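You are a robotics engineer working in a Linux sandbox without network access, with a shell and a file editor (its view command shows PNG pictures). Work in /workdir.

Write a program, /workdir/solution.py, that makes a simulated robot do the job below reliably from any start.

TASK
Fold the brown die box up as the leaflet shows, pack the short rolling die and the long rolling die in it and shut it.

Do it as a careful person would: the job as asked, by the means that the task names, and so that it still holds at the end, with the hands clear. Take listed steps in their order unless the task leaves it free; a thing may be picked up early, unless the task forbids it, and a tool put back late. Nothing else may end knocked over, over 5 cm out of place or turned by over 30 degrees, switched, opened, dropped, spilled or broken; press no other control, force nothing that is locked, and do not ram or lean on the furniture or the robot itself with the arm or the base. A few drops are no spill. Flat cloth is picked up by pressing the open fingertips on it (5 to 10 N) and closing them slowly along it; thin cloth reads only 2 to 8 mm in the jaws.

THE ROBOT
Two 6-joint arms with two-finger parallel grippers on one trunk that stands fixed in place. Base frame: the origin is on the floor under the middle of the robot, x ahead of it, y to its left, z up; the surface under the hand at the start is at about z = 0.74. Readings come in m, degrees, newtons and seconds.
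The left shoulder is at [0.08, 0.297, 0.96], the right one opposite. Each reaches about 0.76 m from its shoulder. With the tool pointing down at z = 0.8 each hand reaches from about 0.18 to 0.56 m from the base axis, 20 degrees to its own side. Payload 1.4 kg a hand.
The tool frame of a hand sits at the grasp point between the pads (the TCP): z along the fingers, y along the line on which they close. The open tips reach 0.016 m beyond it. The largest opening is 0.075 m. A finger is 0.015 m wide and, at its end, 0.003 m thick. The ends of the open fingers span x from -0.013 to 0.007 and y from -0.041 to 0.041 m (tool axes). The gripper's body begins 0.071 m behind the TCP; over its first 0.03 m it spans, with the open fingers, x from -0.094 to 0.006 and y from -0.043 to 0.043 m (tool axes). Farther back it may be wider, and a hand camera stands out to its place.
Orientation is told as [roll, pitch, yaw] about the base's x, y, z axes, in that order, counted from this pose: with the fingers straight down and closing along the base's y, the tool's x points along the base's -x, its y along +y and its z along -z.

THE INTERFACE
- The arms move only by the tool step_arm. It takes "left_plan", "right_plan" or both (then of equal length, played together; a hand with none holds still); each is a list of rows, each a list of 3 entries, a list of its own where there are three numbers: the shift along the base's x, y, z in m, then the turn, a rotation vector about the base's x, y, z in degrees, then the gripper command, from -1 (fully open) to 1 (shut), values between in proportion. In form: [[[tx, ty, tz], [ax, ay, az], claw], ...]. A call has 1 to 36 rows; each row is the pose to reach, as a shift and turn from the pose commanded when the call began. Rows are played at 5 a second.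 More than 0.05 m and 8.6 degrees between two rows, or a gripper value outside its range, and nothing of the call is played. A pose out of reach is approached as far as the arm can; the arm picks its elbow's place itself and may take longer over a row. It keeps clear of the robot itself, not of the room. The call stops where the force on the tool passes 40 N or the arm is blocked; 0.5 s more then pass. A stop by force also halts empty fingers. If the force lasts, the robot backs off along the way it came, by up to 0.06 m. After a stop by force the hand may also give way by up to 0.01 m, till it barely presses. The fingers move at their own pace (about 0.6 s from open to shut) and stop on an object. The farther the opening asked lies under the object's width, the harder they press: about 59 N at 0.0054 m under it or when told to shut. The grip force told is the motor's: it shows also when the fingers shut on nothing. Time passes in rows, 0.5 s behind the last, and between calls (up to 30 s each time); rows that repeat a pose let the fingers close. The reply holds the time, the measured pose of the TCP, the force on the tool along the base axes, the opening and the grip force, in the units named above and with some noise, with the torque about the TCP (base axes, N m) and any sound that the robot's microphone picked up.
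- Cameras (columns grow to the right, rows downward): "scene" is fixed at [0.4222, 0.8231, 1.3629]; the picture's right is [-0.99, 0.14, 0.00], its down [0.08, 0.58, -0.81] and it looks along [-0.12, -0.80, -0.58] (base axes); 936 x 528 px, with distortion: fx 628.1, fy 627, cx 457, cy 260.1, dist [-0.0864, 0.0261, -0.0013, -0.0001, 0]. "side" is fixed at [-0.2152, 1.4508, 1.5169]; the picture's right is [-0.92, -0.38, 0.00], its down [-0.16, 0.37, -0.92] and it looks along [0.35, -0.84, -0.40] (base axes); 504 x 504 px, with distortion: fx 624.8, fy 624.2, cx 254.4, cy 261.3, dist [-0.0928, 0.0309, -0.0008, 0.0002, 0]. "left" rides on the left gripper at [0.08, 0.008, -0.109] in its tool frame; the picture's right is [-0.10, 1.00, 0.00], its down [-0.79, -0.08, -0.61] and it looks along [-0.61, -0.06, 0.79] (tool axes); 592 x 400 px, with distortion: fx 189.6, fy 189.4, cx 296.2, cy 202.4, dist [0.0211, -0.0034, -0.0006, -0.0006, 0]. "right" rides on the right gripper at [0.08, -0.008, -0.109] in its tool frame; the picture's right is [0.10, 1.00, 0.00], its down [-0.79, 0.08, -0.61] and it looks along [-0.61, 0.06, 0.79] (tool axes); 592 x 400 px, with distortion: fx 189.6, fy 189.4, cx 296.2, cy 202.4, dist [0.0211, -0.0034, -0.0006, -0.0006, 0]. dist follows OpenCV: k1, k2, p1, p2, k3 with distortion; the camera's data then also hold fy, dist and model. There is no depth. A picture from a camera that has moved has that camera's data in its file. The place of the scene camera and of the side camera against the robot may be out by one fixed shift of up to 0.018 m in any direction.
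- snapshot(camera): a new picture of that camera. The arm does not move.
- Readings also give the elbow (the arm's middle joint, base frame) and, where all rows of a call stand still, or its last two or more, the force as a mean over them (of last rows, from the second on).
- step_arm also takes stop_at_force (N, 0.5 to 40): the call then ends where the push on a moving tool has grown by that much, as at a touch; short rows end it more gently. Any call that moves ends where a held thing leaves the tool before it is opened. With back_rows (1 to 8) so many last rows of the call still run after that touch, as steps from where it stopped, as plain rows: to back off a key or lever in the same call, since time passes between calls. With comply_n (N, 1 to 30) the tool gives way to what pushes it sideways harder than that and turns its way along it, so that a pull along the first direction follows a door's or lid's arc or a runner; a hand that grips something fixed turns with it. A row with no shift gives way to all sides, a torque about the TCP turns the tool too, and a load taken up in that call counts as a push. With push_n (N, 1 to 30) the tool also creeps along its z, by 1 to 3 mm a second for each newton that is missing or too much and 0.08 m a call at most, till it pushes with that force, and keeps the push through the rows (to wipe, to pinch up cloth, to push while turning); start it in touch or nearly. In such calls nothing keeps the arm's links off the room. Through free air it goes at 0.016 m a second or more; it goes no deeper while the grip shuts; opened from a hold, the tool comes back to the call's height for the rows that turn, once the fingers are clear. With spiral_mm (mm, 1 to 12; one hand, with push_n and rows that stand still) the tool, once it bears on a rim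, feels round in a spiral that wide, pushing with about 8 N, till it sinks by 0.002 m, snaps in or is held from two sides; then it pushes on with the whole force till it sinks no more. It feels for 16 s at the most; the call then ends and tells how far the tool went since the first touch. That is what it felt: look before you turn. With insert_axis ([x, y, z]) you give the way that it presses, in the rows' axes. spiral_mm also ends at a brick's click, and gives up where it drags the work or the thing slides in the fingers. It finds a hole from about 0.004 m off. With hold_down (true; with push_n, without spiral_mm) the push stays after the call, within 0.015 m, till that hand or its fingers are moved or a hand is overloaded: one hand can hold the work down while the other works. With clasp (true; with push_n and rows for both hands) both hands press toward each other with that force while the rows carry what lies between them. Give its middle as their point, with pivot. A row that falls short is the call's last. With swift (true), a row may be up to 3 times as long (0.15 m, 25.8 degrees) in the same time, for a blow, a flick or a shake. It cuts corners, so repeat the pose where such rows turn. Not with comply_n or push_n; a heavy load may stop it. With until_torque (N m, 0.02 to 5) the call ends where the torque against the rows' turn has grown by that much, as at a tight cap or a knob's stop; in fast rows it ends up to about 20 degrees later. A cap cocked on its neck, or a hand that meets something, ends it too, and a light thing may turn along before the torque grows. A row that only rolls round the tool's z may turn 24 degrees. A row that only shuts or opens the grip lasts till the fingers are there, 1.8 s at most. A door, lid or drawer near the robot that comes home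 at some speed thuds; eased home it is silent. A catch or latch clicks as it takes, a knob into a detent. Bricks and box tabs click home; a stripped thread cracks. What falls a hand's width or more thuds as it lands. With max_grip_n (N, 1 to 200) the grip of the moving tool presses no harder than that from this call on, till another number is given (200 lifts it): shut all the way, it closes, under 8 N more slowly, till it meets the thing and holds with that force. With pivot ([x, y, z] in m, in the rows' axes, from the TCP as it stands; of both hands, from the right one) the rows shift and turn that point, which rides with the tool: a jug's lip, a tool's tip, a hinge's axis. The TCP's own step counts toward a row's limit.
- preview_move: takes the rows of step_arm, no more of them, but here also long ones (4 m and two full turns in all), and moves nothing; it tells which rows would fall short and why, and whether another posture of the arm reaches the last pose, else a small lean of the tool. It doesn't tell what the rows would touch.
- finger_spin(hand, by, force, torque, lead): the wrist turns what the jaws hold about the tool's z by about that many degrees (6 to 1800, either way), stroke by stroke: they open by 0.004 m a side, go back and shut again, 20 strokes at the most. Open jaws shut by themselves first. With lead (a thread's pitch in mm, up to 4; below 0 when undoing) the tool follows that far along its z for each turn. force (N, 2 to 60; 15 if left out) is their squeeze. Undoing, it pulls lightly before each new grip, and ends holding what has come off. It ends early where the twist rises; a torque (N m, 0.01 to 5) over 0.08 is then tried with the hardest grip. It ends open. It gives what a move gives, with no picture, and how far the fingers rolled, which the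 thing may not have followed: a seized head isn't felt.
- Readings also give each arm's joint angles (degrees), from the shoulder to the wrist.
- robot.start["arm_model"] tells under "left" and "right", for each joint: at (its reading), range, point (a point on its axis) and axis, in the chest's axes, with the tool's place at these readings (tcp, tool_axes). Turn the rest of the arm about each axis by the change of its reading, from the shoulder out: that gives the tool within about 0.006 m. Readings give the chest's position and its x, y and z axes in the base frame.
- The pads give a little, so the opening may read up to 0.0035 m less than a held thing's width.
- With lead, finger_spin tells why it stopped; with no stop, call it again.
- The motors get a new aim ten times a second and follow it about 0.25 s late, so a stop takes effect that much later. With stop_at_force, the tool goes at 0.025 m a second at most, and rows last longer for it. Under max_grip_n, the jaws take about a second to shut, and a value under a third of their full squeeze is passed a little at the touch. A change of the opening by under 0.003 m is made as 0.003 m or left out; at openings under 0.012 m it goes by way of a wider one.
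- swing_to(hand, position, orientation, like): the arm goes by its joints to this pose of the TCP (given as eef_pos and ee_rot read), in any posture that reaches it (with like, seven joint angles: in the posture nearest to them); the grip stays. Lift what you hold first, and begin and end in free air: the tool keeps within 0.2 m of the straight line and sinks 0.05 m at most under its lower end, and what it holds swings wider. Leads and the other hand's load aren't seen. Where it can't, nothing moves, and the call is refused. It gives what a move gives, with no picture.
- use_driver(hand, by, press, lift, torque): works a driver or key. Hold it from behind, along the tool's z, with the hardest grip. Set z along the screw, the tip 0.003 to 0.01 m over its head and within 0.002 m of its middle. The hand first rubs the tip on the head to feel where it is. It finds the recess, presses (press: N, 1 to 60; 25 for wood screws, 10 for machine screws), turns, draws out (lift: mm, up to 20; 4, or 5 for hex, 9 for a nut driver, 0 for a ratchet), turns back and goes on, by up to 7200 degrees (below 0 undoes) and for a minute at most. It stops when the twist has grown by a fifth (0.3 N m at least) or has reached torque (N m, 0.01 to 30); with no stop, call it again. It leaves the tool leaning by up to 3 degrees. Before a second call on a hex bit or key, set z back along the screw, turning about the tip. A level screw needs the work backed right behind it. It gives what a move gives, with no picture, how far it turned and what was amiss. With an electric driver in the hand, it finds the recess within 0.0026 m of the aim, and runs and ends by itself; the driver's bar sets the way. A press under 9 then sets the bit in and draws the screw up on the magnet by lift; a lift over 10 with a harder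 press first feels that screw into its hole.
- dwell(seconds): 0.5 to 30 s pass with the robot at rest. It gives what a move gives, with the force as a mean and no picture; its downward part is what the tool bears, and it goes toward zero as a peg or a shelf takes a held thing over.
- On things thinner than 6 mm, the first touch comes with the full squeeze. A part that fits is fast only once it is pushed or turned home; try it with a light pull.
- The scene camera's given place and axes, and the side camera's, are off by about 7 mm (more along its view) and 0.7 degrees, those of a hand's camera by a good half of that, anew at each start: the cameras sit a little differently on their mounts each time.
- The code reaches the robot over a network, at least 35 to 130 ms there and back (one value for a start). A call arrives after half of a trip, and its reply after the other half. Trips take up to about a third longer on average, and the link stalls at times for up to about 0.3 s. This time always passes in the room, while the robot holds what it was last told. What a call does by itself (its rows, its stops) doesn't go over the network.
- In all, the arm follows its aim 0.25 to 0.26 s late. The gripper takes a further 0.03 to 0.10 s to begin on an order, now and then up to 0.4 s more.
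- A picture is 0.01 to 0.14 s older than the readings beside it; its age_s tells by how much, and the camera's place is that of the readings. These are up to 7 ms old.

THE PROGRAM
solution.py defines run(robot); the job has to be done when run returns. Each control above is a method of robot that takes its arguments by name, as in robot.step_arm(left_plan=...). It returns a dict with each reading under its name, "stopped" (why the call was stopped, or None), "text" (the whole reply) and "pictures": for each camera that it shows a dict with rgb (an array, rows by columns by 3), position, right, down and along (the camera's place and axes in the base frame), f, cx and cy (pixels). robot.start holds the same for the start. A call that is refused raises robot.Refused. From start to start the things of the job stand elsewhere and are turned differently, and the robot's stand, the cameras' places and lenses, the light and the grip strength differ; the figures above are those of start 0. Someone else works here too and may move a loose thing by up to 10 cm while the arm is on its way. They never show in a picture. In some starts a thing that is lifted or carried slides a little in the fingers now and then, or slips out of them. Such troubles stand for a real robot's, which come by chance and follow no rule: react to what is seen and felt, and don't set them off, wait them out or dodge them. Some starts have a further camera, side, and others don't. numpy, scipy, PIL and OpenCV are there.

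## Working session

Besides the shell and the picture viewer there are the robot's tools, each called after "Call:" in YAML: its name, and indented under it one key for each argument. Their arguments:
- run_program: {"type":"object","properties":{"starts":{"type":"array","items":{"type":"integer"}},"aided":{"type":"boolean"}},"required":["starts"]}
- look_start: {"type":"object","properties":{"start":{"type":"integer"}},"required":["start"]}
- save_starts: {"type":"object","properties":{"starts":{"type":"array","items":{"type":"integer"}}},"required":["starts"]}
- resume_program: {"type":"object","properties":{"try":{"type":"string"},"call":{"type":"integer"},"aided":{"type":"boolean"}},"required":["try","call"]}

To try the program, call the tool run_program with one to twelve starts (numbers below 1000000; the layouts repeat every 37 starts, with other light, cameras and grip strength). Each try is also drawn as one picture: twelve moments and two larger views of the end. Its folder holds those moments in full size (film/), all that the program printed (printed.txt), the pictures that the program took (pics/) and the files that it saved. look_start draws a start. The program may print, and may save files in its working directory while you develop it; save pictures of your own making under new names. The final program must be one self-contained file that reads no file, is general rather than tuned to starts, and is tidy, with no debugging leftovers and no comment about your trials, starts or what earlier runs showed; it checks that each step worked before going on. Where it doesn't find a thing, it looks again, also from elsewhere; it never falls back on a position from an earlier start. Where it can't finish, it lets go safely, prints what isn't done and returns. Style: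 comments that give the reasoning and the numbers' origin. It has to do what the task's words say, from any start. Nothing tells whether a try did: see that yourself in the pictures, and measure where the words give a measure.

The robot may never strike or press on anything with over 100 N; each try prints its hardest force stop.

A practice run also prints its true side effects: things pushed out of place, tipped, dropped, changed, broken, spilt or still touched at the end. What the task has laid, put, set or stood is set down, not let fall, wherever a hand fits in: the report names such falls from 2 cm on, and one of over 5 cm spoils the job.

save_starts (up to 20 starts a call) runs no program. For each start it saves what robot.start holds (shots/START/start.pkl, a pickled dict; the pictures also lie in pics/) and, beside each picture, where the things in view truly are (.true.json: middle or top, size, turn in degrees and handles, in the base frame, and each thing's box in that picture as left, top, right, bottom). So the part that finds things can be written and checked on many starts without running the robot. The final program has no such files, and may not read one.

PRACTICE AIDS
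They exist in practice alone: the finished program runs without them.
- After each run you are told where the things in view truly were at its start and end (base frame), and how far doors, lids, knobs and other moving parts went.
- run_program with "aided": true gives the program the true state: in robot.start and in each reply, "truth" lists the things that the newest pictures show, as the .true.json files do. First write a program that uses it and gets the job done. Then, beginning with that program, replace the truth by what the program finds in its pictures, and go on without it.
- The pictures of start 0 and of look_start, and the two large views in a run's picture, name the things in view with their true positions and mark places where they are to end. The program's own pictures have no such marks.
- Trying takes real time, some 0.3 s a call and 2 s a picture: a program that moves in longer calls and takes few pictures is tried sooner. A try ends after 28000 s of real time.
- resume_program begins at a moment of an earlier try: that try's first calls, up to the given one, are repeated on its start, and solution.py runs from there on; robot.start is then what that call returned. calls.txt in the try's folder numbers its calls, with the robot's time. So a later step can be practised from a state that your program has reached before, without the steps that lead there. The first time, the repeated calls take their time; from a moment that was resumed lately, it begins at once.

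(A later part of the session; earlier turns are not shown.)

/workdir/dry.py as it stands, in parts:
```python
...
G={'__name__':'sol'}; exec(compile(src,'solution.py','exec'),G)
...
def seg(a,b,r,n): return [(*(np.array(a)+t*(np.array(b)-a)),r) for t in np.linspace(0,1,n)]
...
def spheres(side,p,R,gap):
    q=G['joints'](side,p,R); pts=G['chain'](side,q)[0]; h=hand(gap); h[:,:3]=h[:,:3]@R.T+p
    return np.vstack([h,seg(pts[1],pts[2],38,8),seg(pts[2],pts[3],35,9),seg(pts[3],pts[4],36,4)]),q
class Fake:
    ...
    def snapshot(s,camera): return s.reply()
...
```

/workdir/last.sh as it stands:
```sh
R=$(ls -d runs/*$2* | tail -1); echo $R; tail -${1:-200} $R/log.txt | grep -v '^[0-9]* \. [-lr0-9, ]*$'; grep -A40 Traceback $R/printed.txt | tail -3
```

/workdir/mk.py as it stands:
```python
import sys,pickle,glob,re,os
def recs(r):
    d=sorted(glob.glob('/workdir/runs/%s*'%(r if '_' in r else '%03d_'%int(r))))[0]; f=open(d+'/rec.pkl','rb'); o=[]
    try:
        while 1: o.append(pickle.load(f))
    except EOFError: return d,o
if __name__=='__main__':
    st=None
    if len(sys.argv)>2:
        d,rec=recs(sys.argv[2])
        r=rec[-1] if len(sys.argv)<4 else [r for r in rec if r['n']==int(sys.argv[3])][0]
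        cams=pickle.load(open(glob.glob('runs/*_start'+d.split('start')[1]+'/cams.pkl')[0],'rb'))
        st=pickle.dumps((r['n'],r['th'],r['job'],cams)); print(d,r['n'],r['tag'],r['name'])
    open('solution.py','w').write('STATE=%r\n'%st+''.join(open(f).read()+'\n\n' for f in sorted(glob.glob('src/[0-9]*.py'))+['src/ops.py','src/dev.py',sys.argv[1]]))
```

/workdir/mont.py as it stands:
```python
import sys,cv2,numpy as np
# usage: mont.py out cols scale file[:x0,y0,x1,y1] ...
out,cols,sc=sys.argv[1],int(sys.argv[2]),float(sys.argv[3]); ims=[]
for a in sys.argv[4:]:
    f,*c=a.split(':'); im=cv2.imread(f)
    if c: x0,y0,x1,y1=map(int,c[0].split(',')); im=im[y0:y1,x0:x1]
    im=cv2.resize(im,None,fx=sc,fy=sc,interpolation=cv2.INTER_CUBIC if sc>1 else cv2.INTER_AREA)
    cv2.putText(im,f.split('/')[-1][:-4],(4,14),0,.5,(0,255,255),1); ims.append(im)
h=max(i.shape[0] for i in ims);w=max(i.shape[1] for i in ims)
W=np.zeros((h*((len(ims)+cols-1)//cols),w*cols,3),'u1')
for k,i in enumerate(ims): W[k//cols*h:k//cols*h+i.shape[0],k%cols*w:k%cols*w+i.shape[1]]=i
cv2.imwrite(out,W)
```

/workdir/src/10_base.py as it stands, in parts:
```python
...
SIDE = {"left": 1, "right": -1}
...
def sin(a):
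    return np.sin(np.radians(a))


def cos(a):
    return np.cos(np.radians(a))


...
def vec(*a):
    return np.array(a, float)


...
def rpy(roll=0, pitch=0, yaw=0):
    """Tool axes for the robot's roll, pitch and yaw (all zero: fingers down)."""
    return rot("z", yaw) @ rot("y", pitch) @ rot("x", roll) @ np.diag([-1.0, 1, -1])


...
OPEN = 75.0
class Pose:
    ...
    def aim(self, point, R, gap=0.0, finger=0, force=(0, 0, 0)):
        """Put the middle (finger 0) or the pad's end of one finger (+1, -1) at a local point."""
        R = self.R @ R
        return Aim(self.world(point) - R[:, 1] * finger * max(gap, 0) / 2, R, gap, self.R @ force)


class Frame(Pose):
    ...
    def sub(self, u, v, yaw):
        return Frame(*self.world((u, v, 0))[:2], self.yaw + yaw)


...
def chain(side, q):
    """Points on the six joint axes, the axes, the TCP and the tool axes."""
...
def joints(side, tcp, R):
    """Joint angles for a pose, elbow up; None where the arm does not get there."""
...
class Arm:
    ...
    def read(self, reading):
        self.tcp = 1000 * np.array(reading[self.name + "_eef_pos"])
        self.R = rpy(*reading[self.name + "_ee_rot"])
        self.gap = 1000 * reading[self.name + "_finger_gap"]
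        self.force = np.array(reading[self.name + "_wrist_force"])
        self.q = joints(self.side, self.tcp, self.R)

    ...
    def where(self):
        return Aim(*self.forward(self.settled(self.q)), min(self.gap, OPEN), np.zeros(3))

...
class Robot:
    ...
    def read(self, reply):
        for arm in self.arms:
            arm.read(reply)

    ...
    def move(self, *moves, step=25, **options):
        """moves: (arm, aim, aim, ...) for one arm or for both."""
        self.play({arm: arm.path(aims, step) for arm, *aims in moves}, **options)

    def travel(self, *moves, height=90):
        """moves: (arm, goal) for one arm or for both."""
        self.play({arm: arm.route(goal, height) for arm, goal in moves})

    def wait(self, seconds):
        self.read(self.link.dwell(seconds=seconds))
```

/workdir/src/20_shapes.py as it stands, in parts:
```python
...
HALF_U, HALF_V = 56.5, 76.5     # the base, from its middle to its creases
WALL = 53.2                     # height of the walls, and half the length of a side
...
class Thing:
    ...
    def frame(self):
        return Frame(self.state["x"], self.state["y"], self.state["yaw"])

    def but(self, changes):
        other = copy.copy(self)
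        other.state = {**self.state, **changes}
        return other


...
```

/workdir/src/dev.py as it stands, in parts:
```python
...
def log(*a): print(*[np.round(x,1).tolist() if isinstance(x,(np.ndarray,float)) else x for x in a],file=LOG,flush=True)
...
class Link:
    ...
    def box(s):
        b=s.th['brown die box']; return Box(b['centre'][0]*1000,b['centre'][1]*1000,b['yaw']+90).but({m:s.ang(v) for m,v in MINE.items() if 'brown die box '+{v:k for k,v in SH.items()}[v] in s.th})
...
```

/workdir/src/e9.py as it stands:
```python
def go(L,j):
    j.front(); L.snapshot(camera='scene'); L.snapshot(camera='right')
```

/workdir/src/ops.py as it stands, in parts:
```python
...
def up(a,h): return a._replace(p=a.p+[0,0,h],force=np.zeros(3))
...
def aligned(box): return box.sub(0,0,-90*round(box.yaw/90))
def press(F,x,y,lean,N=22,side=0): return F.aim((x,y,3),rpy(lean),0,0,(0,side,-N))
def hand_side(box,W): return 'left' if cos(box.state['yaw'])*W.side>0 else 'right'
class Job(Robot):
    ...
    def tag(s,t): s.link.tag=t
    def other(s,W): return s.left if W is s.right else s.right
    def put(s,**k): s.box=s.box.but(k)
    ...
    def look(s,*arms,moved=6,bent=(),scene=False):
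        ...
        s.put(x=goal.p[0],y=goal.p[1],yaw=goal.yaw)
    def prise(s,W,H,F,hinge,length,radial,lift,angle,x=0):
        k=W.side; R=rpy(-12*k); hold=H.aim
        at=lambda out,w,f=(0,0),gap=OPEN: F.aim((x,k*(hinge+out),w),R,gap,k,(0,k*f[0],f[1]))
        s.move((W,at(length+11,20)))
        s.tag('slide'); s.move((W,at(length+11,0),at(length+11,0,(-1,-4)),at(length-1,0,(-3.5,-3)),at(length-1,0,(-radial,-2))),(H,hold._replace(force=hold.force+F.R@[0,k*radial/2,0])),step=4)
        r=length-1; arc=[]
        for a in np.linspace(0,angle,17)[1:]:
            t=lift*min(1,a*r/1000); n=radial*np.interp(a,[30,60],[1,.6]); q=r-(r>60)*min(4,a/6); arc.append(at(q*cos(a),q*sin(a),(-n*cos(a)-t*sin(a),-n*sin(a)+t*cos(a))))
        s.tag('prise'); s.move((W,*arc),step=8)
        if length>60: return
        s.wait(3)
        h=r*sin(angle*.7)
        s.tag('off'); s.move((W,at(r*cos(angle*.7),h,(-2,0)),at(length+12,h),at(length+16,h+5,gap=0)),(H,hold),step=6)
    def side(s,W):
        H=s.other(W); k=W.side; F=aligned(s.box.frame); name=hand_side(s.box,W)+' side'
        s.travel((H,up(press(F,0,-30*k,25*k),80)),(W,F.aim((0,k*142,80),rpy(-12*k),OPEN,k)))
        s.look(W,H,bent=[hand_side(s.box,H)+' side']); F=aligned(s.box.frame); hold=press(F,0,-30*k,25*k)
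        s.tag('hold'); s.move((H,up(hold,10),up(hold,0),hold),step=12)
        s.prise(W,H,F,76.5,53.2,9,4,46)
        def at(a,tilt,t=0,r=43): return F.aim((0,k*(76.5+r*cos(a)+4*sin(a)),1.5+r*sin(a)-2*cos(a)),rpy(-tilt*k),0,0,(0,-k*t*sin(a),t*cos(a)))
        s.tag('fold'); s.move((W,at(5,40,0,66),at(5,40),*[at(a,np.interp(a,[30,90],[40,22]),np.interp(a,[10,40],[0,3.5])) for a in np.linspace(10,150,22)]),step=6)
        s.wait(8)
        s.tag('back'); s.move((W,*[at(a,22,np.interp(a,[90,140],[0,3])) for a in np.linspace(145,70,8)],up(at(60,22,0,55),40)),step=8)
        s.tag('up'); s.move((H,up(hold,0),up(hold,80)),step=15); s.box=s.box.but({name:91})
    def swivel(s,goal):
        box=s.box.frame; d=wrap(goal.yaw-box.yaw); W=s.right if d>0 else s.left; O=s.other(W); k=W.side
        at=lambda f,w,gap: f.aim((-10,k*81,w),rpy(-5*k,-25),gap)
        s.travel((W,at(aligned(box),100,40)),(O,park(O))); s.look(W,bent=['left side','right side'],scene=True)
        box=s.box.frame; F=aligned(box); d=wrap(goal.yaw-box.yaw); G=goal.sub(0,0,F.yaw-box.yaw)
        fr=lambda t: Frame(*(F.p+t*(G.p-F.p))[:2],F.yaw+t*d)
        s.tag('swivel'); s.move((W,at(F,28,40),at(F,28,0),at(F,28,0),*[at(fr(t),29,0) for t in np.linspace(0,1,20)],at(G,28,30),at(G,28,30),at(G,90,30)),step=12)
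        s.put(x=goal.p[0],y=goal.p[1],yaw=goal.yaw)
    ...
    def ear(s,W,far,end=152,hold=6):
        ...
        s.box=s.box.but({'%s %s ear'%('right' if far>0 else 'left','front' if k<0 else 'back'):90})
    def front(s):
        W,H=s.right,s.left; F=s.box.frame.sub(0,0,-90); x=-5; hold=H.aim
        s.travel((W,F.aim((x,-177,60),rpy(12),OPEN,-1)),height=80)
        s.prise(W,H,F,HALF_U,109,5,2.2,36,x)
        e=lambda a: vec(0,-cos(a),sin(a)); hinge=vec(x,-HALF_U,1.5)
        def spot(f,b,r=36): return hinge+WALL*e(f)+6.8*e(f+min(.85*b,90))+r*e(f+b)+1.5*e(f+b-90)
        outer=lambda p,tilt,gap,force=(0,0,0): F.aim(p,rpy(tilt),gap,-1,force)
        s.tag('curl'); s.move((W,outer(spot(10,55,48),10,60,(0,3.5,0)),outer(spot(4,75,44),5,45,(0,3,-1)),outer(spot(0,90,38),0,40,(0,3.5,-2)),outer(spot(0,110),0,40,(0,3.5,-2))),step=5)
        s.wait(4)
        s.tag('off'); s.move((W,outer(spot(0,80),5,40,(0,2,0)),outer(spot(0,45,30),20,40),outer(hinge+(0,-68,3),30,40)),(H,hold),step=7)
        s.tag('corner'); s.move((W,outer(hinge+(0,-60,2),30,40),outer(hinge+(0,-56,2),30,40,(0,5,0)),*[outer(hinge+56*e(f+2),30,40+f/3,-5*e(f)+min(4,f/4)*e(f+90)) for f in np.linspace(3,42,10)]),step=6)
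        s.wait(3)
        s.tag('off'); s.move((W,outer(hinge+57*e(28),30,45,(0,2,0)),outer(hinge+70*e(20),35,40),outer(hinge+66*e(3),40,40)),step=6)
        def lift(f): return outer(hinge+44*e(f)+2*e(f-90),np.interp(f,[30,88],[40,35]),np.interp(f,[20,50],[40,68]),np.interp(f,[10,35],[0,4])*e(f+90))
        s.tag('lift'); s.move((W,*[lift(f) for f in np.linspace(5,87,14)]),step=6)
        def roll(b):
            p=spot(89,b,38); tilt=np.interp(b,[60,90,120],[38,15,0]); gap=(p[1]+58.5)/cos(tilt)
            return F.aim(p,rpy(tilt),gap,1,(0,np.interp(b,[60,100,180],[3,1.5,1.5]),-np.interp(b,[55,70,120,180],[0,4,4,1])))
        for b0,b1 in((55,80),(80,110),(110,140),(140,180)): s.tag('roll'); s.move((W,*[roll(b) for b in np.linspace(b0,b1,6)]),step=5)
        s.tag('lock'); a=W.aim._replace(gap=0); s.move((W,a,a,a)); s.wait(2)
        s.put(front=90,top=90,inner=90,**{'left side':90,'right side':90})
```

```bash
cd /workdir && python3 - <<'E'
s=open('src/ops.py').read()
i=s.index("        s.tag('curl')"); j=s.index("        def lift(f)")
s=s[:i]+'''        def clamp(f,b,gap=0): return F.aim(spot(f,b,24)-1.5*e(f+b-90),rpy(90-f-b),gap)
        s.tag('under'); s.move((W,outer(hinge+(0,-128,25),58,30),outer(hinge+(0,-125,0),58,30),outer(hinge+(0,-120,0),58,30,(0,0,-1.5)),outer(hinge+(0,-95,0),58,30,(0,1,-1)),outer(spot(0,30,26),58,30,(0,1,1))),step=8)
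        s.tag('clamp'); s.move((W,clamp(0,32),clamp(0,32),clamp(0,32)),step=4); log('gap',W.gap)
        s.tag('curl'); s.move((W,*[clamp(2,b) for b in np.linspace(40,112,10)]),step=6); s.wait(4)
        s.tag('raise'); s.move((W,*[clamp(f,114-f) for f in np.linspace(5,48,8)]),step=6); s.wait(3)
        s.tag('off'); s.move((W,clamp(40,66),clamp(30,66),clamp(30,66,45),outer(hinge+75*e(30),20,50),outer(hinge+66*e(8),40,45)),step=8)
'''+s[j:]
s=s.replace("""        if length>60: return
""","").replace("5,2.2,36,x","5,2.2,38,x")
s=s.replace("def prise(s,W,H,F,hinge,length,radial,lift,angle,x=0):","def prise(s,W,H,F,hinge,length,radial,lift,angle,x=0):")
open('src/ops.py','w').write(s)
E
python3 mk.py src/e9.py 024_start22 92 && python3 dry.py; python3 - <<'E'
import mk
d,r=mk.recs('024')
print([(e['n'],e['tag'],e['r'].get('right_finger_gap'),e['r'].get('left_finger_gap')) for e in r if e['n'] in(58,71,77,78,79)])
E
```

```text
/workdir/runs/024_start22 92 e-back step_arm
last: ['112', '.'] .
[(58, 'fold', 0.0, 0.0), (71, 'fold', 0.0, 0.0), (77, '', None, None), (78, 'swivel', 0.03, 0.0747), (79, '', 0.03, 0.0747)]
```

Call:
resume_program:
  try: "024_start22"
  call: 92
  aided: true

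```text
start 22: the program ran to its end; ended at 341 s after 22 calls; force stops 0; side effects: die box is still touched; die box roll is still touched; die box inner is still touched; picture: runs/027_start22/film.png
truly, at the start (base frame, m): brown die box middle [0.362, -0.063, 0.741], turned -86.0 degrees; short rolling die middle [0.464, 0.232, 0.748], turned -105.0 degrees; brown die box inside top [0.364, -0.063, 0.743], turned -86.0 degrees; long rolling die middle [0.285, -0.327, 0.748], turned -23.0 degrees; brown die box left side middle [0.355, 0.04, 0.741], turned to -0.0 degrees (shut 90.0, open 0.0); brown die box left front ear middle [0.272, 0.033, 0.741], turned to -0.0 degrees (shut 90.0, open 0.0); brown die box left back ear middle [0.437, 0.046, 0.741], turned to 0.0 degrees (shut 90.0, open 0.0); brown die box front wall middle [0.279, -0.07, 0.741], turned to -0.0 degrees (shut 90.0, open 0.0); brown die box right front ear middle [0.288, -0.172, 0.741], turned to -0.0 degrees (shut 90.0, open 0.0); brown die box right side middle [0.37, -0.166, 0.741], turned to -0.0 degrees (shut 90.0, open 0.0); brown die box wall top middle [0.25, -0.072, 0.741], turned to -0.0 degrees (shut 90.0, open 0.0); brown die box back wall middle [0.446, -0.057, 0.741], turned to -0.0 degrees (shut 90.0, open 0.0); brown die box left lid wing middle [0.519, 0.039, 0.741], turned to 0.0 degrees (shut 90.0, open 0.0); brown die box inner wall middle [0.22, -0.074, 0.741], turned to -0.0 degrees (shut 90.0, open 0.0); brown die box right back ear middle [0.453, -0.16, 0.741], turned to 0.0 degrees (shut 90.0, open 0.0); brown die box lid middle [0.523, -0.051, 0.741], turned to -0.0 degrees (shut 90.0, open 0.0)
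truly, at the end (base frame, m): brown die box middle [0.389, -0.003, 0.741], turned 0.0 degrees; short rolling die middle [0.347, 0.418, 0.748], turned -179.0 degrees; brown die box inside top [0.389, -0.001, 0.743], turned 0.0 degrees; long rolling die middle [0.344, -0.415, 0.748], turned 0.0 degrees; brown die box inner wall middle [0.389, -0.049, 0.799], turned to 107.7 degrees (shut 90.0, open 0.0); brown die box wall top middle [0.389, -0.074, 0.796], turned to -2.0 degrees (shut 90.0, open 0.0); brown die box front wall middle [0.389, -0.066, 0.767], turned to 74.9 degrees (shut 90.0, open 0.0); brown die box back wall middle [0.39, 0.081, 0.742], turned to 0.3 degrees (shut 90.0, open 0.0); brown die box left front ear middle [0.338, -0.057, 0.772], turned to 86.6 degrees (shut 90.0, open 0.0); brown die box right front ear middle [0.44, -0.058, 0.772], turned to 86.6 degrees (shut 90.0, open 0.0); brown die box left side middle [0.309, -0.002, 0.768], turned to 82.1 degrees (shut 90.0, open 0.0); brown die box left back ear middle [0.307, 0.08, 0.767], turned to -4.8 degrees (shut 90.0, open 0.0); brown die box right side middle [0.47, -0.003, 0.768], turned to 82.1 degrees (shut 90.0, open 0.0); brown die box right back ear middle [0.473, 0.079, 0.767], turned to -6.6 degrees (shut 90.0, open 0.0); brown die box lid middle [0.39, 0.159, 0.742], turned to -0.3 degrees (shut 90.0, open 0.0); brown die box left lid wing middle [0.3, 0.162, 0.742], turned to 0.0 degrees (shut 90.0, open 0.0)
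truly, parts that move: brown die box left side turns from 90 (shut) to 0 (open) degrees: -0 at the start, -0 to 82.1 on the way, 82.1 at the end; brown die box left front ear turns from 90 (shut) to 0 (open) degrees: -0 at the start, -0 to 91.6 on the way, 86.6 at the end; brown die box left back ear turns from 90 (shut) to 0 (open) degrees: 0 at the start, -4.9 to 0 on the way, -4.8 at the end; brown die box front wall turns from 90 (shut) to 0 (open) degrees: -0 at the start, -0 to 90.7 on the way, 74.9 at the end; brown die box right front ear turns from 90 (shut) to 0 (open) degrees: -0 at the start, -0 to 91.9 on the way, 86.6 at the end; brown die box right side turns from 90 (shut) to 0 (open) degrees: -0 at the start, -0 to 82.1 on the way, 82.1 at the end; brown die box wall top turns from 90 (shut) to 0 (open) degrees: -0 at the start, -15.2 to 24.9 on the way, -2 at the end; brown die box back wall turns from 90 (shut) to 0 (open) degrees: -0 at the start, -0 to 0.3 on the way, 0.3 at the end
```

```bash
cd /workdir && sh last.sh
```

```text
runs/027_start22
93 . r0,-2,-2 Ls=80 Rs=82 Lf=87 Rf=87 Lb=-5 Rb=-7 @=389,-3,0 d90 t0 short=347,418,0 y-179 long=344,-415,0 y0
95 slide l-3,-6,6 r-2,-1,1 
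96 prise r0,18,6 T=4 I=-2
98 off l-4,-6,6 r1,1,0 
99 under r-3,2,0 F=7 T=11 I=3
100 clamp r-1,2,3 g2 F=4 T=17 I=9 @=390,-3,0 d90 t0
gap 2.2
101 curl r0,-3,4 g2 F=10 T=25 I=79 @=389,-3,0 d90 t0 the right forearm leant on something, up to 6 N
102 .  the right forearm leant on something, up to 6 N
103 raise r1,-12,-11 g2 F=34 T=18 I=62 the right forearm leant on something, up to 12 N
104 .  the right forearm leant on something, up to 9 N
105 off r-1,-1,-2 F=12 T=11 I=44 the right forearm leant on something, up to 10 N
106 lift r2,4,4 Lf=92 Rf=92 F=91
107 roll r3,-3,5 g51 Lf=87 Rf=88 F=80 T=-15 I=96
108 roll r4,1,13 g51 Lf=88 F=84 T=-4 I=97
109 roll r4,3,24 g51 Ls=81 Lf=87 F=80 T=-2 I=104
110 roll r4,8,33 g51 Ls=82 Rf=87 F=75 I=107
111 lock r4,8,33 g51 I=108
```

```bash
cd /workdir && python3 dry.py v | tail -22; ls runs/027_start22/film runs/027_start22/pics; cat runs/027_start22/calls.txt | tail -24 | cut -c1-150; python3 mont.py v/a.png 2 1.6 runs/027_start22/film/10*:250,80,650,400 runs/027_start22/film/11*:250,80,650,400
```

```text
93 . clear 129 margin 29 T4
94 . clear 150 margin 53 T5
95 slide clear 97 margin 58 T8
96 prise clear 88 margin 50 T12
98 off clear 98 margin 51 T19
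99 under clear 167 margin 29 T23
100 clamp clear 175 margin 29 T25
101 curl clear 63 margin 22 T29
103 raise clear 54 margin 12 T36
105 off clear 76 margin 20 T42
106 lift clear 53 margin 48 T47
107 roll clear 56 margin 51 T49
108 roll clear 48 margin 45 T51
109 roll clear 46 margin 41 T52
110 roll clear 58 margin 44 T54
111 lock clear 72 margin 47 T55
last: ['112', '.'] .
runs/027_start22/film:
00_276s.png
01_276s.png
02_292s.png
03_292s.png
04_310s.png
05_310s.png
06_329s.png
07_329s.png
08_341s.png
09_341s.png
10_341s.png
11_341s.png

runs/027_start22/pics:
148_scene.json
148_scene.png
149_right.json
149_right.png
91 275.8 s dwell
92 279.2 s step_arm
93 283.5 s step_arm
94 284.5 s step_arm
95 287.5 s step_arm
96 291.6 s step_arm
97 295.2 s dwell
98 299.0 s step_arm
99 303.4 s step_arm
100 305.3 s step_arm
101 309.9 s step_arm
102 314.5 s dwell
103 316.7 s step_arm
104 320.4 s dwell
105 324.0 s step_arm
106 329.0 s step_arm
107 331.0 s step_arm
108 332.9 s step_arm
109 334.7 s step_arm
110 336.6 s step_arm
111 337.9 s step_arm
112 340.5 s dwell
113 340.6 s snapshot
114 340.7 s snapshot[ WARN:0@0.007] global loadsave.cpp:275 findDecoder imread_('runs/027_start22/film/10*'): can't open/read file: check file path/integrity
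Traceback (most recent call last):
  File "/workdir/mont.py", line 6, in <module>
    if c: x0,y0,x1,y1=map(int,c[0].split(',')); im=im[y0:y1,x0:x1]
                                                   ~~^^^^^^^^^^^^^
TypeError: 'NoneType' object is not subscriptable
```

View /workdir/v/a.png

```text
The path /workdir/v/a.png does not exist. Please provide a valid path.
```

```bash
cd /workdir && ls v | head -3; python3 mont.py v/a.png 2 1.5 runs/027_start22/film/04_310s.png:250,60,650,380 runs/027_start22/film/11_341s.png:250,60,650,380
```

```text
all.png
blank.png
leaf.png
```

View /workdir/v/a.png

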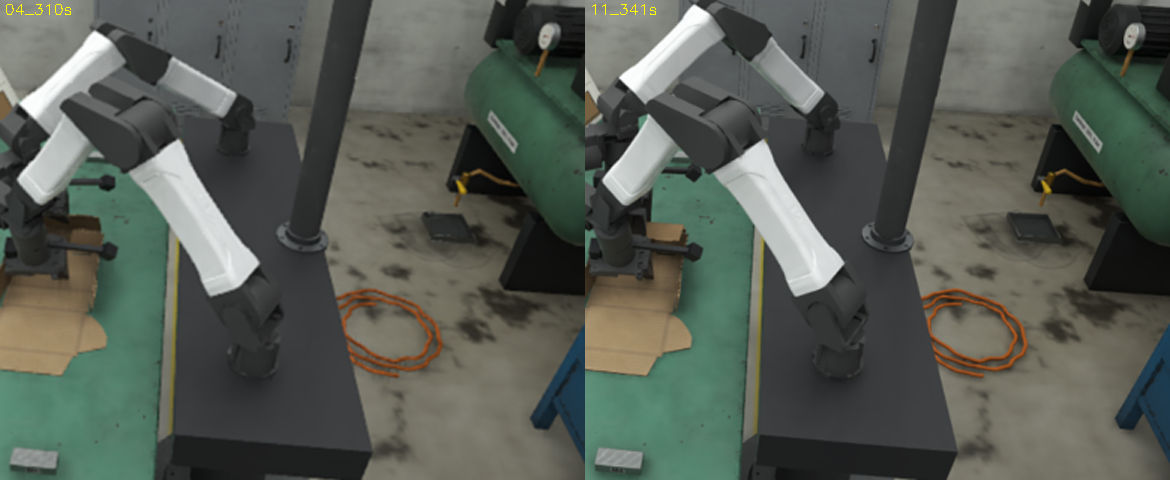

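```bash
cd /workdir && python3 mont.py v/a.png 2 2.4 runs/027_start22/film/04_310s.png:140,60,400,320 runs/027_start22/film/06_329s.png:140,60,400,320; python3 - <<'E'
from lib import *
d,r=mk.recs('027')
np.set_printoptions(precision=0,suppress=True)
for e in r:
  if e['n'] in(101,103,106):
    for h in('left','right'):
        q=joints(SIDE[h],1000*np.array(e['r'][h+'_eef_pos']),rpy(*e['r'][h+'_ee_rot'])); print(e['n'],h,q,chain(SIDE[h],q)[0][2:5].tolist().__repr__()[:0],*chain(SIDE[h],q)[0][2:5])
E
```

```text
101 left [-32.  42. 106.  17. -21. -31.]  [ 229.  196. 1155.] [382. 102. 978.] [398.  92. 906.]
101 right [ 37.  54.  73.  66. -19.  40.]  [ 246. -158. 1114.] [ 430.  -17. 1014.] [417. -27. 942.]
103 left [-31.  42. 106.  16. -22. -31.]  [ 229.  197. 1155.] [382. 105. 977.] [398.  94. 905.]
103 right [ 38.  55.  66.  73. -18.  42.]  [ 247. -153. 1110.] [ 436.   -4. 1035.] [422. -16. 963.]
106 left [-31.  42. 106.  16. -21. -31.]  [ 229.  197. 1155.] [382. 104. 977.] [398.  94. 905.]
106 right [ 25.  34. 106.  19.  31.  30.]  [ 212. -228. 1178.] [ 396. -141. 1028.] [ 419. -130.  959.]
```

View /workdir/v/a.png

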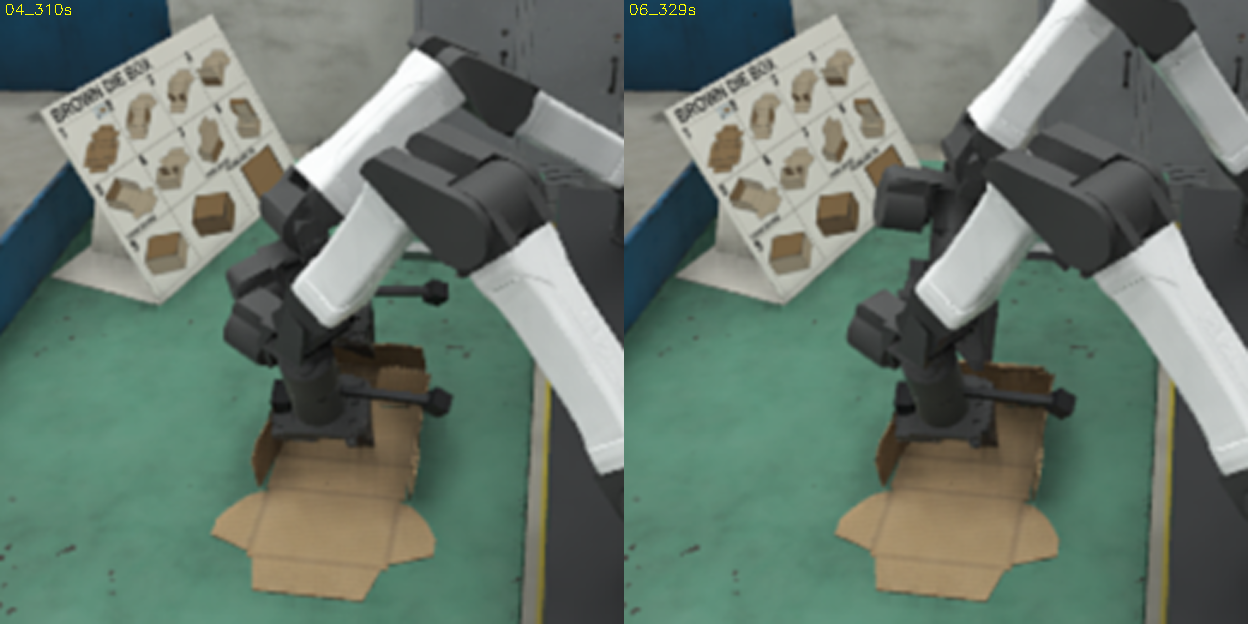

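```bash
cd /workdir && python3 - <<'E'
s=open('dry.py').read()
s=s.replace("pts=G['chain'](side,q)[0];","pts,ax=G['chain'](side,q)[:2];").replace("seg(pts[3],pts[4],36,4)]","seg(pts[3],pts[4],36,4),seg(pts[4],pts[4]+68*ax[4],32,4)]")
open('dry.py','w').write(s)
s=open('src/ops.py').read()
i=s.index("    def side(s,W):"); j=s.index("    def swivel")
s=s[:i]+'''    def bend(s,W,F,hold,hinge,length,end,seconds):
        H=s.other(W); k=W.side
        s.tag('hold'); s.move((H,up(hold,10),up(hold,0),hold),step=12)
        s.prise(W,H,F,hinge,length,9,4,46)
        def at(a,tilt,t=0,r=43): return F.aim((0,k*(hinge+r*cos(a)+4*sin(a)),1.5+r*sin(a)-2*cos(a)),rpy(-tilt*k),0,0,(0,-k*t*sin(a),t*cos(a)))
        s.tag('fold'); s.move((W,at(5,40,0,66),at(5,40),*[at(a,np.interp(a,[30,90],[40,25]),np.interp(a,[10,40],[0,3.5])) for a in np.arange(end,5,-7)[::-1]]),step=6)
        s.wait(seconds)
        s.tag('back'); s.move((W,*[at(a,25,np.interp(a,[.6*end,end],[0,3])) for a in np.linspace(end-5,.45*end,8)],up(at(.4*end,25,0,55),40)),step=8)
        s.tag('up'); s.move((H,up(hold,0),up(hold,80)),step=15)
    def side(s,W):
        H=s.other(W); k=W.side; F=aligned(s.box.frame); name=hand_side(s.box,W)+' side'
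        s.travel((H,up(press(F,0,-30*k,25*k),80)),(W,F.aim((0,k*142,80),rpy(-12*k),OPEN,k)))
        s.look(W,H,bent=[hand_side(s.box,H)+' side']); F=aligned(s.box.frame)
        s.bend(W,F,press(F,0,-30*k,25*k),76.5,53.2,148,8); s.box=s.box.but({name:83})
    def precrease(s):
        W,H=s.right,s.left; F=aligned(s.box.frame)
        s.travel((H,up(press(F,-10,-60,-32),90)),(W,F.aim((0,-177,90),rpy(12),OPEN,-1)))
        s.look(W,H,bent=['left side','right side']); F=aligned(s.box.frame)
        s.bend(W,F,press(F,-10,-80,-32),109.7,56,118,5); s.put(top=68,inner=3)
'''+s[j:]
i=s.index("    def front(s):"); j=s.index("        def lift(f)")
s=s[:i]+'''    def front(s):
        W,H=s.right,s.left; F=s.box.frame.sub(0,0,-90); x=-5; hold=H.aim
        e=lambda a: vec(0,-cos(a),sin(a)); hinge=vec(x,-HALF_U,1.5)
        def spot(f,b,r=36): return hinge+WALL*e(f)+6.8*e(f+min(.85*b,90))+r*e(f+b)+1.5*e(f+b-90)
        outer=lambda p,tilt,gap,force=(0,0,0): F.aim(p,rpy(tilt),gap,-1,force)
        def clamp(f,b,gap=0,r=27): return F.aim(spot(f,b,r)-1.5*e(f+b-90),rpy(90-f-b),gap)
        s.travel((W,clamp(0,68,40,75)),height=80)
        s.tag('clamp'); s.move((W,clamp(0,68,40),clamp(0,68),clamp(0,68),clamp(0,68)),step=10); log('gap',W.gap)
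        s.tag('raise'); s.move((W,*[clamp(f,68-f*.4) for f in np.linspace(5,45,8)]),step=6); s.wait(3)
        s.tag('off'); s.move((W,clamp(35,58),clamp(27,64),clamp(27,64,45),outer(hinge+75*e(30),20,50),outer(hinge+66*e(8),40,45)),step=8)
'''+s[j:]
open('src/ops.py','w').write(s)
E
cat > src/e9.py <<'E'
def go(L,j):
    j.precrease()
    W,H=j.right,j.left; F=aligned(j.box.frame); hold=press(F,-20,25,-32)
    j.move((H,up(hold,70))); j.tag('hold'); j.move((H,up(hold,10),up(hold,0),hold),step=12)
    j.ear(W,1); j.ear(W,-1)
    j.front(); L.snapshot(camera='scene'); L.snapshot(camera='right')
E
python3 mk.py src/e9.py 024_start22 78 && python3 dry.py
```

```text
/workdir/runs/024_start22 78 swivel step_arm
79 . clear 17 margin 19 T4
80 hold clear 12 margin 60 T8
82 slide clear -19 margin 55 T13
83 prise clear -30 margin 54 T17
85 off clear -13 margin 53 T23
96 . clear -5 margin 31 T71
97 ear clear -30 margin 35 T77
99 e-back clear -19 margin 43 T86
last: ['99', 'e-back'] T86Traceback (most recent call last):
  File "/workdir/dry.py", line 46, in <module>
    try: G['run'](Fake())
         ~~~~~~~~^^^^^^^^
  File "solution.py", line 871, in run
    try: go(L,j)
         ~~^^^^^
  File "solution.py", line 880, in go
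    j.front(); L.snapshot(camera='scene'); L.snapshot(camera='right')
    ~~~~~~~^^
  File "solution.py", line 792, in front
    s.travel((W,clamp(0,68,40,75)),height=80)
    ~~~~~~~~^^^^^^^^^^^^^^^^^^^^^^^^^^^^^^^^^
  File "solution.py", line 293, in travel
    self.play({arm: arm.route(goal, height) for arm, goal in moves})
                    ~~~~~~~~~^^^^^^^^^^^^^^
  File "solution.py", line 239, in route
    raise Trouble("the %s hand does not reach %s" % (self.name, goal.p.round()))
sol.Trouble: the right hand does not reach [251.  30. 817.]
```

```bash
cd /workdir && python3 mk.py src/e9.py 024_start22 79 && python3 dry.py
```

```text
/workdir/runs/024_start22 79  step_arm
80 . clear 18 margin 19 T4
81 hold clear 13 margin 57 T8
83 slide clear -18 margin 57 T13
84 prise clear -32 margin 56 T17
86 off clear -10 margin 54 T23
last: ['112', '.'] .
```

```bash
cd /workdir && python3 - <<'E'
s=open('src/ops.py').read()
s=s.replace("f=(0,0),gap=OPEN:","f=(0,0),gap=32:").replace("F.aim((0,-177,90),rpy(12),OPEN,-1)","F.aim((0,-195,90),rpy(12),OPEN,-1)").replace("press(F,-10,-60,-32),90","press(F,-10,-40,-32),90").replace("press(F,-10,-80,-32)","press(F,-10,-80,-36)")
s=s.replace("""        s.tag('hold'); s.move((H,up(hold,10),up(hold,0),hold),step=12)
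        s.prise""","""        s.tag('hold'); s.move((H,up(hold,10),up(hold,0),hold),(W,F.aim((0,k*(hinge+length+11),40),rpy(-12*k),32,k)),step=12)
        s.prise""")
open('src/ops.py','w').write(s)
E
python3 mk.py src/e9.py 024_start22 79 && python3 dry.py
```

```text
/workdir/runs/024_start22 79  step_arm
84 prise clear 19 margin 56 T16
last: ['112', '.'] .
```

Call:
resume_program:
  try: "024_start22"
  call: 79
  aided: true

```text
start 22: the program crashed; ended at 336 s after 28 calls; force stops 1, the hardest at 40 N; side effects: die box is still touched; die box inner is still touched; picture: runs/028_start22/film.png
truly, at the start (base frame, m): brown die box middle [0.362, -0.063, 0.741], turned -86.0 degrees; short rolling die middle [0.464, 0.232, 0.748], turned -105.0 degrees; brown die box inside top [0.364, -0.063, 0.743], turned -86.0 degrees; long rolling die middle [0.285, -0.327, 0.748], turned -23.0 degrees; brown die box left side middle [0.355, 0.04, 0.741], turned to -0.0 degrees (shut 90.0, open 0.0); brown die box left front ear middle [0.272, 0.033, 0.741], turned to -0.0 degrees (shut 90.0, open 0.0); brown die box left back ear middle [0.437, 0.046, 0.741], turned to 0.0 degrees (shut 90.0, open 0.0); brown die box front wall middle [0.279, -0.07, 0.741], turned to -0.0 degrees (shut 90.0, open 0.0); brown die box right front ear middle [0.288, -0.172, 0.741], turned to -0.0 degrees (shut 90.0, open 0.0); brown die box right side middle [0.37, -0.166, 0.741], turned to -0.0 degrees (shut 90.0, open 0.0); brown die box wall top middle [0.25, -0.072, 0.741], turned to -0.0 degrees (shut 90.0, open 0.0); brown die box back wall middle [0.446, -0.057, 0.741], turned to -0.0 degrees (shut 90.0, open 0.0); brown die box left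 lid wing middle [0.519, 0.039, 0.741], turned to 0.0 degrees (shut 90.0, open 0.0); brown die box inner wall middle [0.22, -0.074, 0.741], turned to -0.0 degrees (shut 90.0, open 0.0); brown die box right back ear middle [0.453, -0.16, 0.741], turned to 0.0 degrees (shut 90.0, open 0.0); brown die box lid middle [0.523, -0.051, 0.741], turned to -0.0 degrees (shut 90.0, open 0.0)
truly, at the end (base frame, m): brown die box middle [0.387, -0.001, 0.741], turned 0.0 degrees; short rolling die middle [0.347, 0.418, 0.748], turned -179.0 degrees; brown die box inside top [0.387, 0.001, 0.743], turned 0.0 degrees; long rolling die middle [0.344, -0.415, 0.748], turned 0.0 degrees; brown die box inner wall middle [0.387, -0.119, 0.775], turned to 11.2 degrees (shut 90.0, open 0.0); brown die box back wall middle [0.387, 0.083, 0.742], turned to 0.1 degrees (shut 90.0, open 0.0); brown die box wall top middle [0.387, -0.112, 0.746], turned to 64.8 degrees (shut 90.0, open 0.0); brown die box left side middle [0.308, 0.0, 0.768], turned to 84.1 degrees (shut 90.0, open 0.0); brown die box front wall middle [0.387, -0.084, 0.742], turned to 1.4 degrees (shut 90.0, open 0.0); brown die box left back ear middle [0.305, 0.082, 0.768], turned to -5.3 degrees (shut 90.0, open 0.0); brown die box left front ear middle [0.306, -0.083, 0.768], turned to -3.3 degrees (shut 90.0, open 0.0); brown die box right front ear middle [0.468, -0.083, 0.768], turned to -3.8 degrees (shut 90.0, open 0.0); brown die box right side middle [0.466, -0.001, 0.768], turned to 84.4 degrees (shut 90.0, open 0.0); brown die box right back ear middle [0.472, 0.081, 0.767], turned to -11.8 degrees (shut 90.0, open 0.0); brown die box lid middle [0.387, 0.161, 0.742], turned to -0.1 degrees (shut 90.0, open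 0.0); brown die box left lid wing middle [0.296, 0.164, 0.742], turned to 0.0 degrees (shut 90.0, open 0.0)
truly, parts that move: brown die box left side turns from 90 (shut) to 0 (open) degrees: -0 at the start, -0 to 142.4 on the way, 84.1 at the end; brown die box left front ear turns from 90 (shut) to 0 (open) degrees: -0 at the start, -17.1 to 0.2 on the way, -3.3 at the end; brown die box left back ear turns from 90 (shut) to 0 (open) degrees: 0 at the start, -17 to 0.2 on the way, -5.3 at the end; brown die box front wall turns from 90 (shut) to 0 (open) degrees: -0 at the start, -0.1 to 2.8 on the way, 1.4 at the end; brown die box right front ear turns from 90 (shut) to 0 (open) degrees: -0 at the start, -18.6 to 0.2 on the way, -3.8 at the end; brown die box right side turns from 90 (shut) to 0 (open) degrees: -0 at the start, -0 to 142.9 on the way, 84.4 at the end; brown die box wall top turns from 90 (shut) to 0 (open) degrees: -0 at the start, -0 to 103.4 on the way, 64.8 at the end; brown die box back wall turns from 90 (shut) to 0 (open) degrees: -0 at the start, -0.2 to 6.1 on the way, 0.1 at the end
Traceback (most recent call last):
  File "solution.py", line 871, in run
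    try: go(L,j)
         ~~^^^^^
  File "solution.py", line 880, in go
    j.front(); L.snapshot(camera='scene'); L.snapshot(camera='right')
    ~~~~~~~^^
  File "solution.py", line 795, in front
    s.tag('off'); s.move((W,clamp(35,58),clamp(27,64),clamp(27,64,45),outer(hinge+75*e(30),20,50),outer(hinge+66*e(8),40,45)),step=8)
                  ~~~~~~^^^^^^^^^^^^^^^^^^^^^^^^^^^^^^^^^^^^^^^^^^^^^^^^^^^^^^^^^^^^^^^^^^^^^^^^^^^^^^^^^^^^^^^^^^^^^^^^^^^^^^^^^^^^^
  File "solution.py", line 289, in move
    self.play({arm: arm.path(aims, step) for arm, *aims in moves}, **options)
    ~~~~~~~~~^^^^^^^^^^^^^^^^^^^^^^^^^^^^^^^^^^^^^^^^^^^^^^^^^^^^^^^^^^^^^^^^
  File "solution.py", line 867, in play
    def play(s,rows,**k): s.link.flush(); _play(s,rows,**k)
                                          ~~~~~^^^^^^^^^^^^
  File "solution.py", line 285, in play
    raise Trouble(reply["stopped"] or short[0])
<run_path>.Trouble: stopped in row 5 (left hand): the force on the tool passed its limit at 40 N (the readings are from after the stop); the commanded pose is now the measured one
```

```bash
cd /workdir && sh last.sh
```

```text
runs/028_start22
80 . l0,0,-3 r-2,-3,-3 Ls=82 Rs=84 Lf=-5 Rf=-7 Lb=-5 Rb=-7 @=389,-3,1 d90 t0 short=347,418,0 y-179 long=344,-415,0 y0
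   look 297 0.91 err x+3 y-2 Lb+5 Rs+2 Rf+6 Rb+7 l[0.5, -0.4, -0.5] r[-0.6, 0.7, 0.9]
83 hold l12,-9,8 r-1,-4,-2 Rs=72 @=389,-6,0 d89 t0
85 slide l12,-9,8 r0,-4,1 Rs=70 @=389,-6,1 d89 t0
86 prise r1,-3,3 T=27 I=23 @=389,-6,1 d90 t0
87 . I=24
88 off l11,-10,8 r-5,-1,-1 Rs=69 T=11 I=9
89 fold r-1,1,-1 T=102 I=22
90 . T=103 I=20
91 back r-1,-1,1 T=59 I=10
92 up l-2,0,-3 @=387,-7,1 d89 t0
94 hold l-3,-3,4 @=387,-7,0 d89 t0
96 ear r17,4,9 Rs=97 Rf=-3 Rb=-13 T=58 @=388,-4,0 d91 t0
98 e-back r0,-1,1 Rs=84 Rb=-12 T=54 @=386,-6,0 d90 t0
100 ear r-11,-6,-5 Ls=132 T=52 @=387,-5,0 d90 t0
101 . Ls=131
102 e-back r0,1,2 Ls=84 Lf=-3
104 clamp r-4,1,-1 g2 T=55 I=13
gap 1.9
105 raise r-4,-12,-18 g2 Ls=99 Rs=94 Lf=-4 Rf=-4 Lb=-6 F=3 T=78 I=12 B=6 @=387,-5,6 d90 t6
107 off r-1,-4,28 g22 Ls=84 Rs=84 Lf=-3 Lb=-5 F=1 T=65 I=11 B=0 @=387,-1,0 d90 t0 stopped in row 5 (left hand): the force on the tool passed its limit at 40 N (the readings are from after the 
  File "solution.py", line 285, in play
    raise Trouble(reply["stopped"] or short[0])
<run_path>.Trouble: stopped in row 5 (left hand): the force on the tool passed its limit at 40 N (the readings are from after the stop); the commanded pose is now the measured one
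```

```bash
cd /workdir
python3 - <<'E'
s=open('src/ops.py').read()
i=s.index("    def precrease"); j=s.index("    def swivel"); s=s[:i]+s[j:]
i=s.index("        s.travel((W,clamp(0,68,40,75))"); j=s.index("        s.tag('clamp')")
s=s[:i]+'''        s.travel((W,F.aim((x,-177,60),rpy(12),32,-1)),height=80)
        s.prise(W,H,F,HALF_U,109,5,2.2,28,x)
        s.tag('under'); s.move((W,outer(hinge+(0,-128,25),58,25),outer(hinge+(0,-125,0),58,25),outer(hinge+(0,-120,0),58,25,(0,0,-1.5)),outer(hinge+(0,-95,0),58,25,(0,1,-1)),outer(spot(7,15,26)-(0,0,4),58,25,(0,1,1))),step=8)
        edge=lambda f,b,tilt,N: outer(spot(f,b,49)+22*vec(0,sin(tilt),-cos(tilt)),tilt,25,-N*e(f)+1.3*e(f+90))
        s.tag('curl'); s.move((W,edge(15,20,45,2),edge(22,27,30,3.5),edge(22,40,18,2.8)),step=5)
        s.tag('curl'); s.move((W,edge(20,55,8,2.4),edge(15,72,0,2.4)),step=5)
        s.tag('curl'); s.move((W,outer(spot(8,90,30),0,25,(0,4,-1)),outer(spot(0,115,30),0,25,(0,4,-2))),step=5); s.wait(4)
        s.tag('off'); s.move((W,outer(spot(0,85,28),5,25,(0,3,0)),clamp(0,68,20)),step=6)
'''+s[j:]
s=s.replace("s.move((W,clamp(0,68,40),clamp(0,68),","s.move((W,clamp(0,68),")
open('src/ops.py','w').write(s)
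E
cat > src/e9.py <<'E'
def go(L,j):
    j.front(); L.snapshot(camera='scene'); L.snapshot(camera='right')
E
python3 mk.py src/e9.py 024_start22 92 && python3 dry.py
```

```text
/workdir/runs/024_start22 92 e-back step_arm
112 roll clear 20 margin 41 T55
last: ['115', '.'] .
```

Call:
resume_program:
  try: "024_start22"
  call: 92
  aided: true

```text
start 22: the program ran to its end; ended at 344 s after 25 calls; force stops 0; side effects: die box is still touched; die box front is still touched; die box inner is still touched; picture: runs/029_start22/film.png
truly, at the start (base frame, m): brown die box middle [0.362, -0.063, 0.741], turned -86.0 degrees; short rolling die middle [0.464, 0.232, 0.748], turned -105.0 degrees; brown die box inside top [0.364, -0.063, 0.743], turned -86.0 degrees; long rolling die middle [0.285, -0.327, 0.748], turned -23.0 degrees; brown die box left side middle [0.355, 0.04, 0.741], turned to -0.0 degrees (shut 90.0, open 0.0); brown die box left front ear middle [0.272, 0.033, 0.741], turned to -0.0 degrees (shut 90.0, open 0.0); brown die box left back ear middle [0.437, 0.046, 0.741], turned to 0.0 degrees (shut 90.0, open 0.0); brown die box front wall middle [0.279, -0.07, 0.741], turned to -0.0 degrees (shut 90.0, open 0.0); brown die box right front ear middle [0.288, -0.172, 0.741], turned to -0.0 degrees (shut 90.0, open 0.0); brown die box right side middle [0.37, -0.166, 0.741], turned to -0.0 degrees (shut 90.0, open 0.0); brown die box wall top middle [0.25, -0.072, 0.741], turned to -0.0 degrees (shut 90.0, open 0.0); brown die box back wall middle [0.446, -0.057, 0.741], turned to -0.0 degrees (shut 90.0, open 0.0); brown die box left lid wing middle [0.519, 0.039, 0.741], turned to 0.0 degrees (shut 90.0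, open 0.0); brown die box inner wall middle [0.22, -0.074, 0.741], turned to -0.0 degrees (shut 90.0, open 0.0); brown die box right back ear middle [0.453, -0.16, 0.741], turned to 0.0 degrees (shut 90.0, open 0.0); brown die box lid middle [0.523, -0.051, 0.741], turned to -0.0 degrees (shut 90.0, open 0.0)
truly, at the end (base frame, m): brown die box middle [0.389, -0.002, 0.741], turned 0.0 degrees; short rolling die middle [0.347, 0.418, 0.748], turned -179.0 degrees; brown die box inside top [0.389, -0.001, 0.743], turned 0.0 degrees; long rolling die middle [0.344, -0.415, 0.748], turned 0.0 degrees; brown die box wall top middle [0.389, -0.055, 0.795], turned to 74.8 degrees (shut 90.0, open 0.0); brown die box inner wall middle [0.389, -0.047, 0.77], turned to 94.8 degrees (shut 90.0, open 0.0); brown die box front wall middle [0.389, -0.059, 0.768], turned to 90.0 degrees (shut 90.0, open 0.0); brown die box left front ear middle [0.342, -0.055, 0.769], turned to 90.0 degrees (shut 90.0, open 0.0); brown die box right front ear middle [0.437, -0.055, 0.769], turned to 89.9 degrees (shut 90.0, open 0.0); brown die box back wall middle [0.39, 0.081, 0.741], turned to 0.3 degrees (shut 90.0, open 0.0); brown die box left side middle [0.312, -0.002, 0.768], turned to 88.6 degrees (shut 90.0, open 0.0); brown die box left back ear middle [0.31, 0.08, 0.768], turned to -4.8 degrees (shut 90.0, open 0.0); brown die box right side middle [0.467, -0.002, 0.768], turned to 88.6 degrees (shut 90.0, open 0.0); brown die box right back ear middle [0.47, 0.08, 0.768], turned to -6.6 degrees (shut 90.0, open 0.0); brown die box lid middle [0.39, 0.159, 0.742], turned to -0.2 degrees (shut 90.0, open 0.0); brown die box left lid wing middle [0.299, 0.162, 0.742], turned to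 0.0 degrees (shut 90.0, open 0.0)
truly, parts that move: brown die box left side turns from 90 (shut) to 0 (open) degrees: -0 at the start, -0 to 90.2 on the way, 88.6 at the end; brown die box left front ear turns from 90 (shut) to 0 (open) degrees: -0 at the start, -0 to 100.3 on the way, 90 at the end; brown die box left back ear turns from 90 (shut) to 0 (open) degrees: 0 at the start, -4.9 to 0 on the way, -4.8 at the end; brown die box front wall turns from 90 (shut) to 0 (open) degrees: -0 at the start, -0.1 to 90 on the way, 90 at the end; brown die box right front ear turns from 90 (shut) to 0 (open) degrees: -0 at the start, -0 to 98.1 on the way, 89.9 at the end; brown die box right side turns from 90 (shut) to 0 (open) degrees: -0 at the start, -0 to 90.2 on the way, 88.6 at the end; brown die box wall top turns from 90 (shut) to 0 (open) degrees: -0 at the start, -0 to 122.2 on the way, 74.8 at the end; brown die box back wall turns from 90 (shut) to 0 (open) degrees: -0 at the start, -0 to 0.3 on the way, 0.3 at the end
```

```bash
cd /workdir && sh last.sh
```

```text
runs/029_start22
93 . r0,-1,-3 Ls=80 Rs=82 Lf=87 Rf=87 Lb=-5 Rb=-7 @=389,-3,0 d90 t0 short=347,418,0 y-179 long=344,-415,0 y0
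95 slide l-3,-6,6 r-1,-1,2 
96 prise r0,-3,0 F=12 T=15 I=14
97 . F=13 @=390,-2,0 d90 t0
98 off l-4,-5,5 r-3,-1,-1 F=1 T=0 I=0
99 under r5,-21,-10 
100 curl r6,3,8 F=0 T=56 I=20
101 curl r6,6,11 T=72
102 curl r7,29,8 T=120 I=18
103 . T=122 I=17
104 off r0,-2,-1 T=65 I=7
105 clamp r0,2,1 g2 T=59 I=8
gap 1.9
106 raise r-1,-3,-7 g2 F=33 T=58 I=6 @=389,-2,0 d90 t0
108 off r-1,-1,-1 F=12 T=63
109 lift r2,4,3 Ls=81 Lf=100 Rf=98 F=89 T=61
110 roll r1,3,-7 Ls=88 Rs=88 Lf=97 Rf=94 F=88 T=83 I=10
111 roll r1,4,-2 Ls=90 Rs=90 Lf=91 Rf=91 F=89 T=98 I=17
112 roll r2,3,7 F=90 I=35
113 roll r1,6,12 g15 Ls=89 Rs=89 Lf=90 Rf=90 F=89 T=80 I=87
114 lock r1,6,11 g14 F=90 T=78 I=90
115 . T=75 I=94
```

```bash
cd /workdir && cat > src/e9.py <<'E'
def go(L,j):
    W=j.right; F=aligned(j.box.frame)
    at=lambda z,gap,fz,fy=0: F.aim((-5,-58.5,z),rpy(),gap,-1,(0,fy,fz))
    j.tag('A'); j.move((W,at(16,34,-4,1.5),at(10,24,-6)),step=4)
    j.tag('B'); j.move((W,at(5,22,-9)),step=4); log(W.where().p)
    j.tag('B2'); j.move((W,at(7,22,0)),step=4)
    j.tag('C'); j.move((W,at(8,14,1),at(8,0,1),at(8,0,1)),step=2); log(W.gap); j.wait(2); log(W.gap)
    j.tag('D'); j.move((W,at(8,14,0),at(8,14,0)),step=2); j.wait(2)
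    j.tag('E'); j.move((W,at(8,30,0),at(80,30,0)),step=10); j.wait(2)
    L.snapshot(camera='right')
E
python3 mk.py src/e9.py 029_start22 112 && python3 dry.py
```

```text
/workdir/runs/029_start22 112 roll step_arm
last: ['121', '.'] .
```

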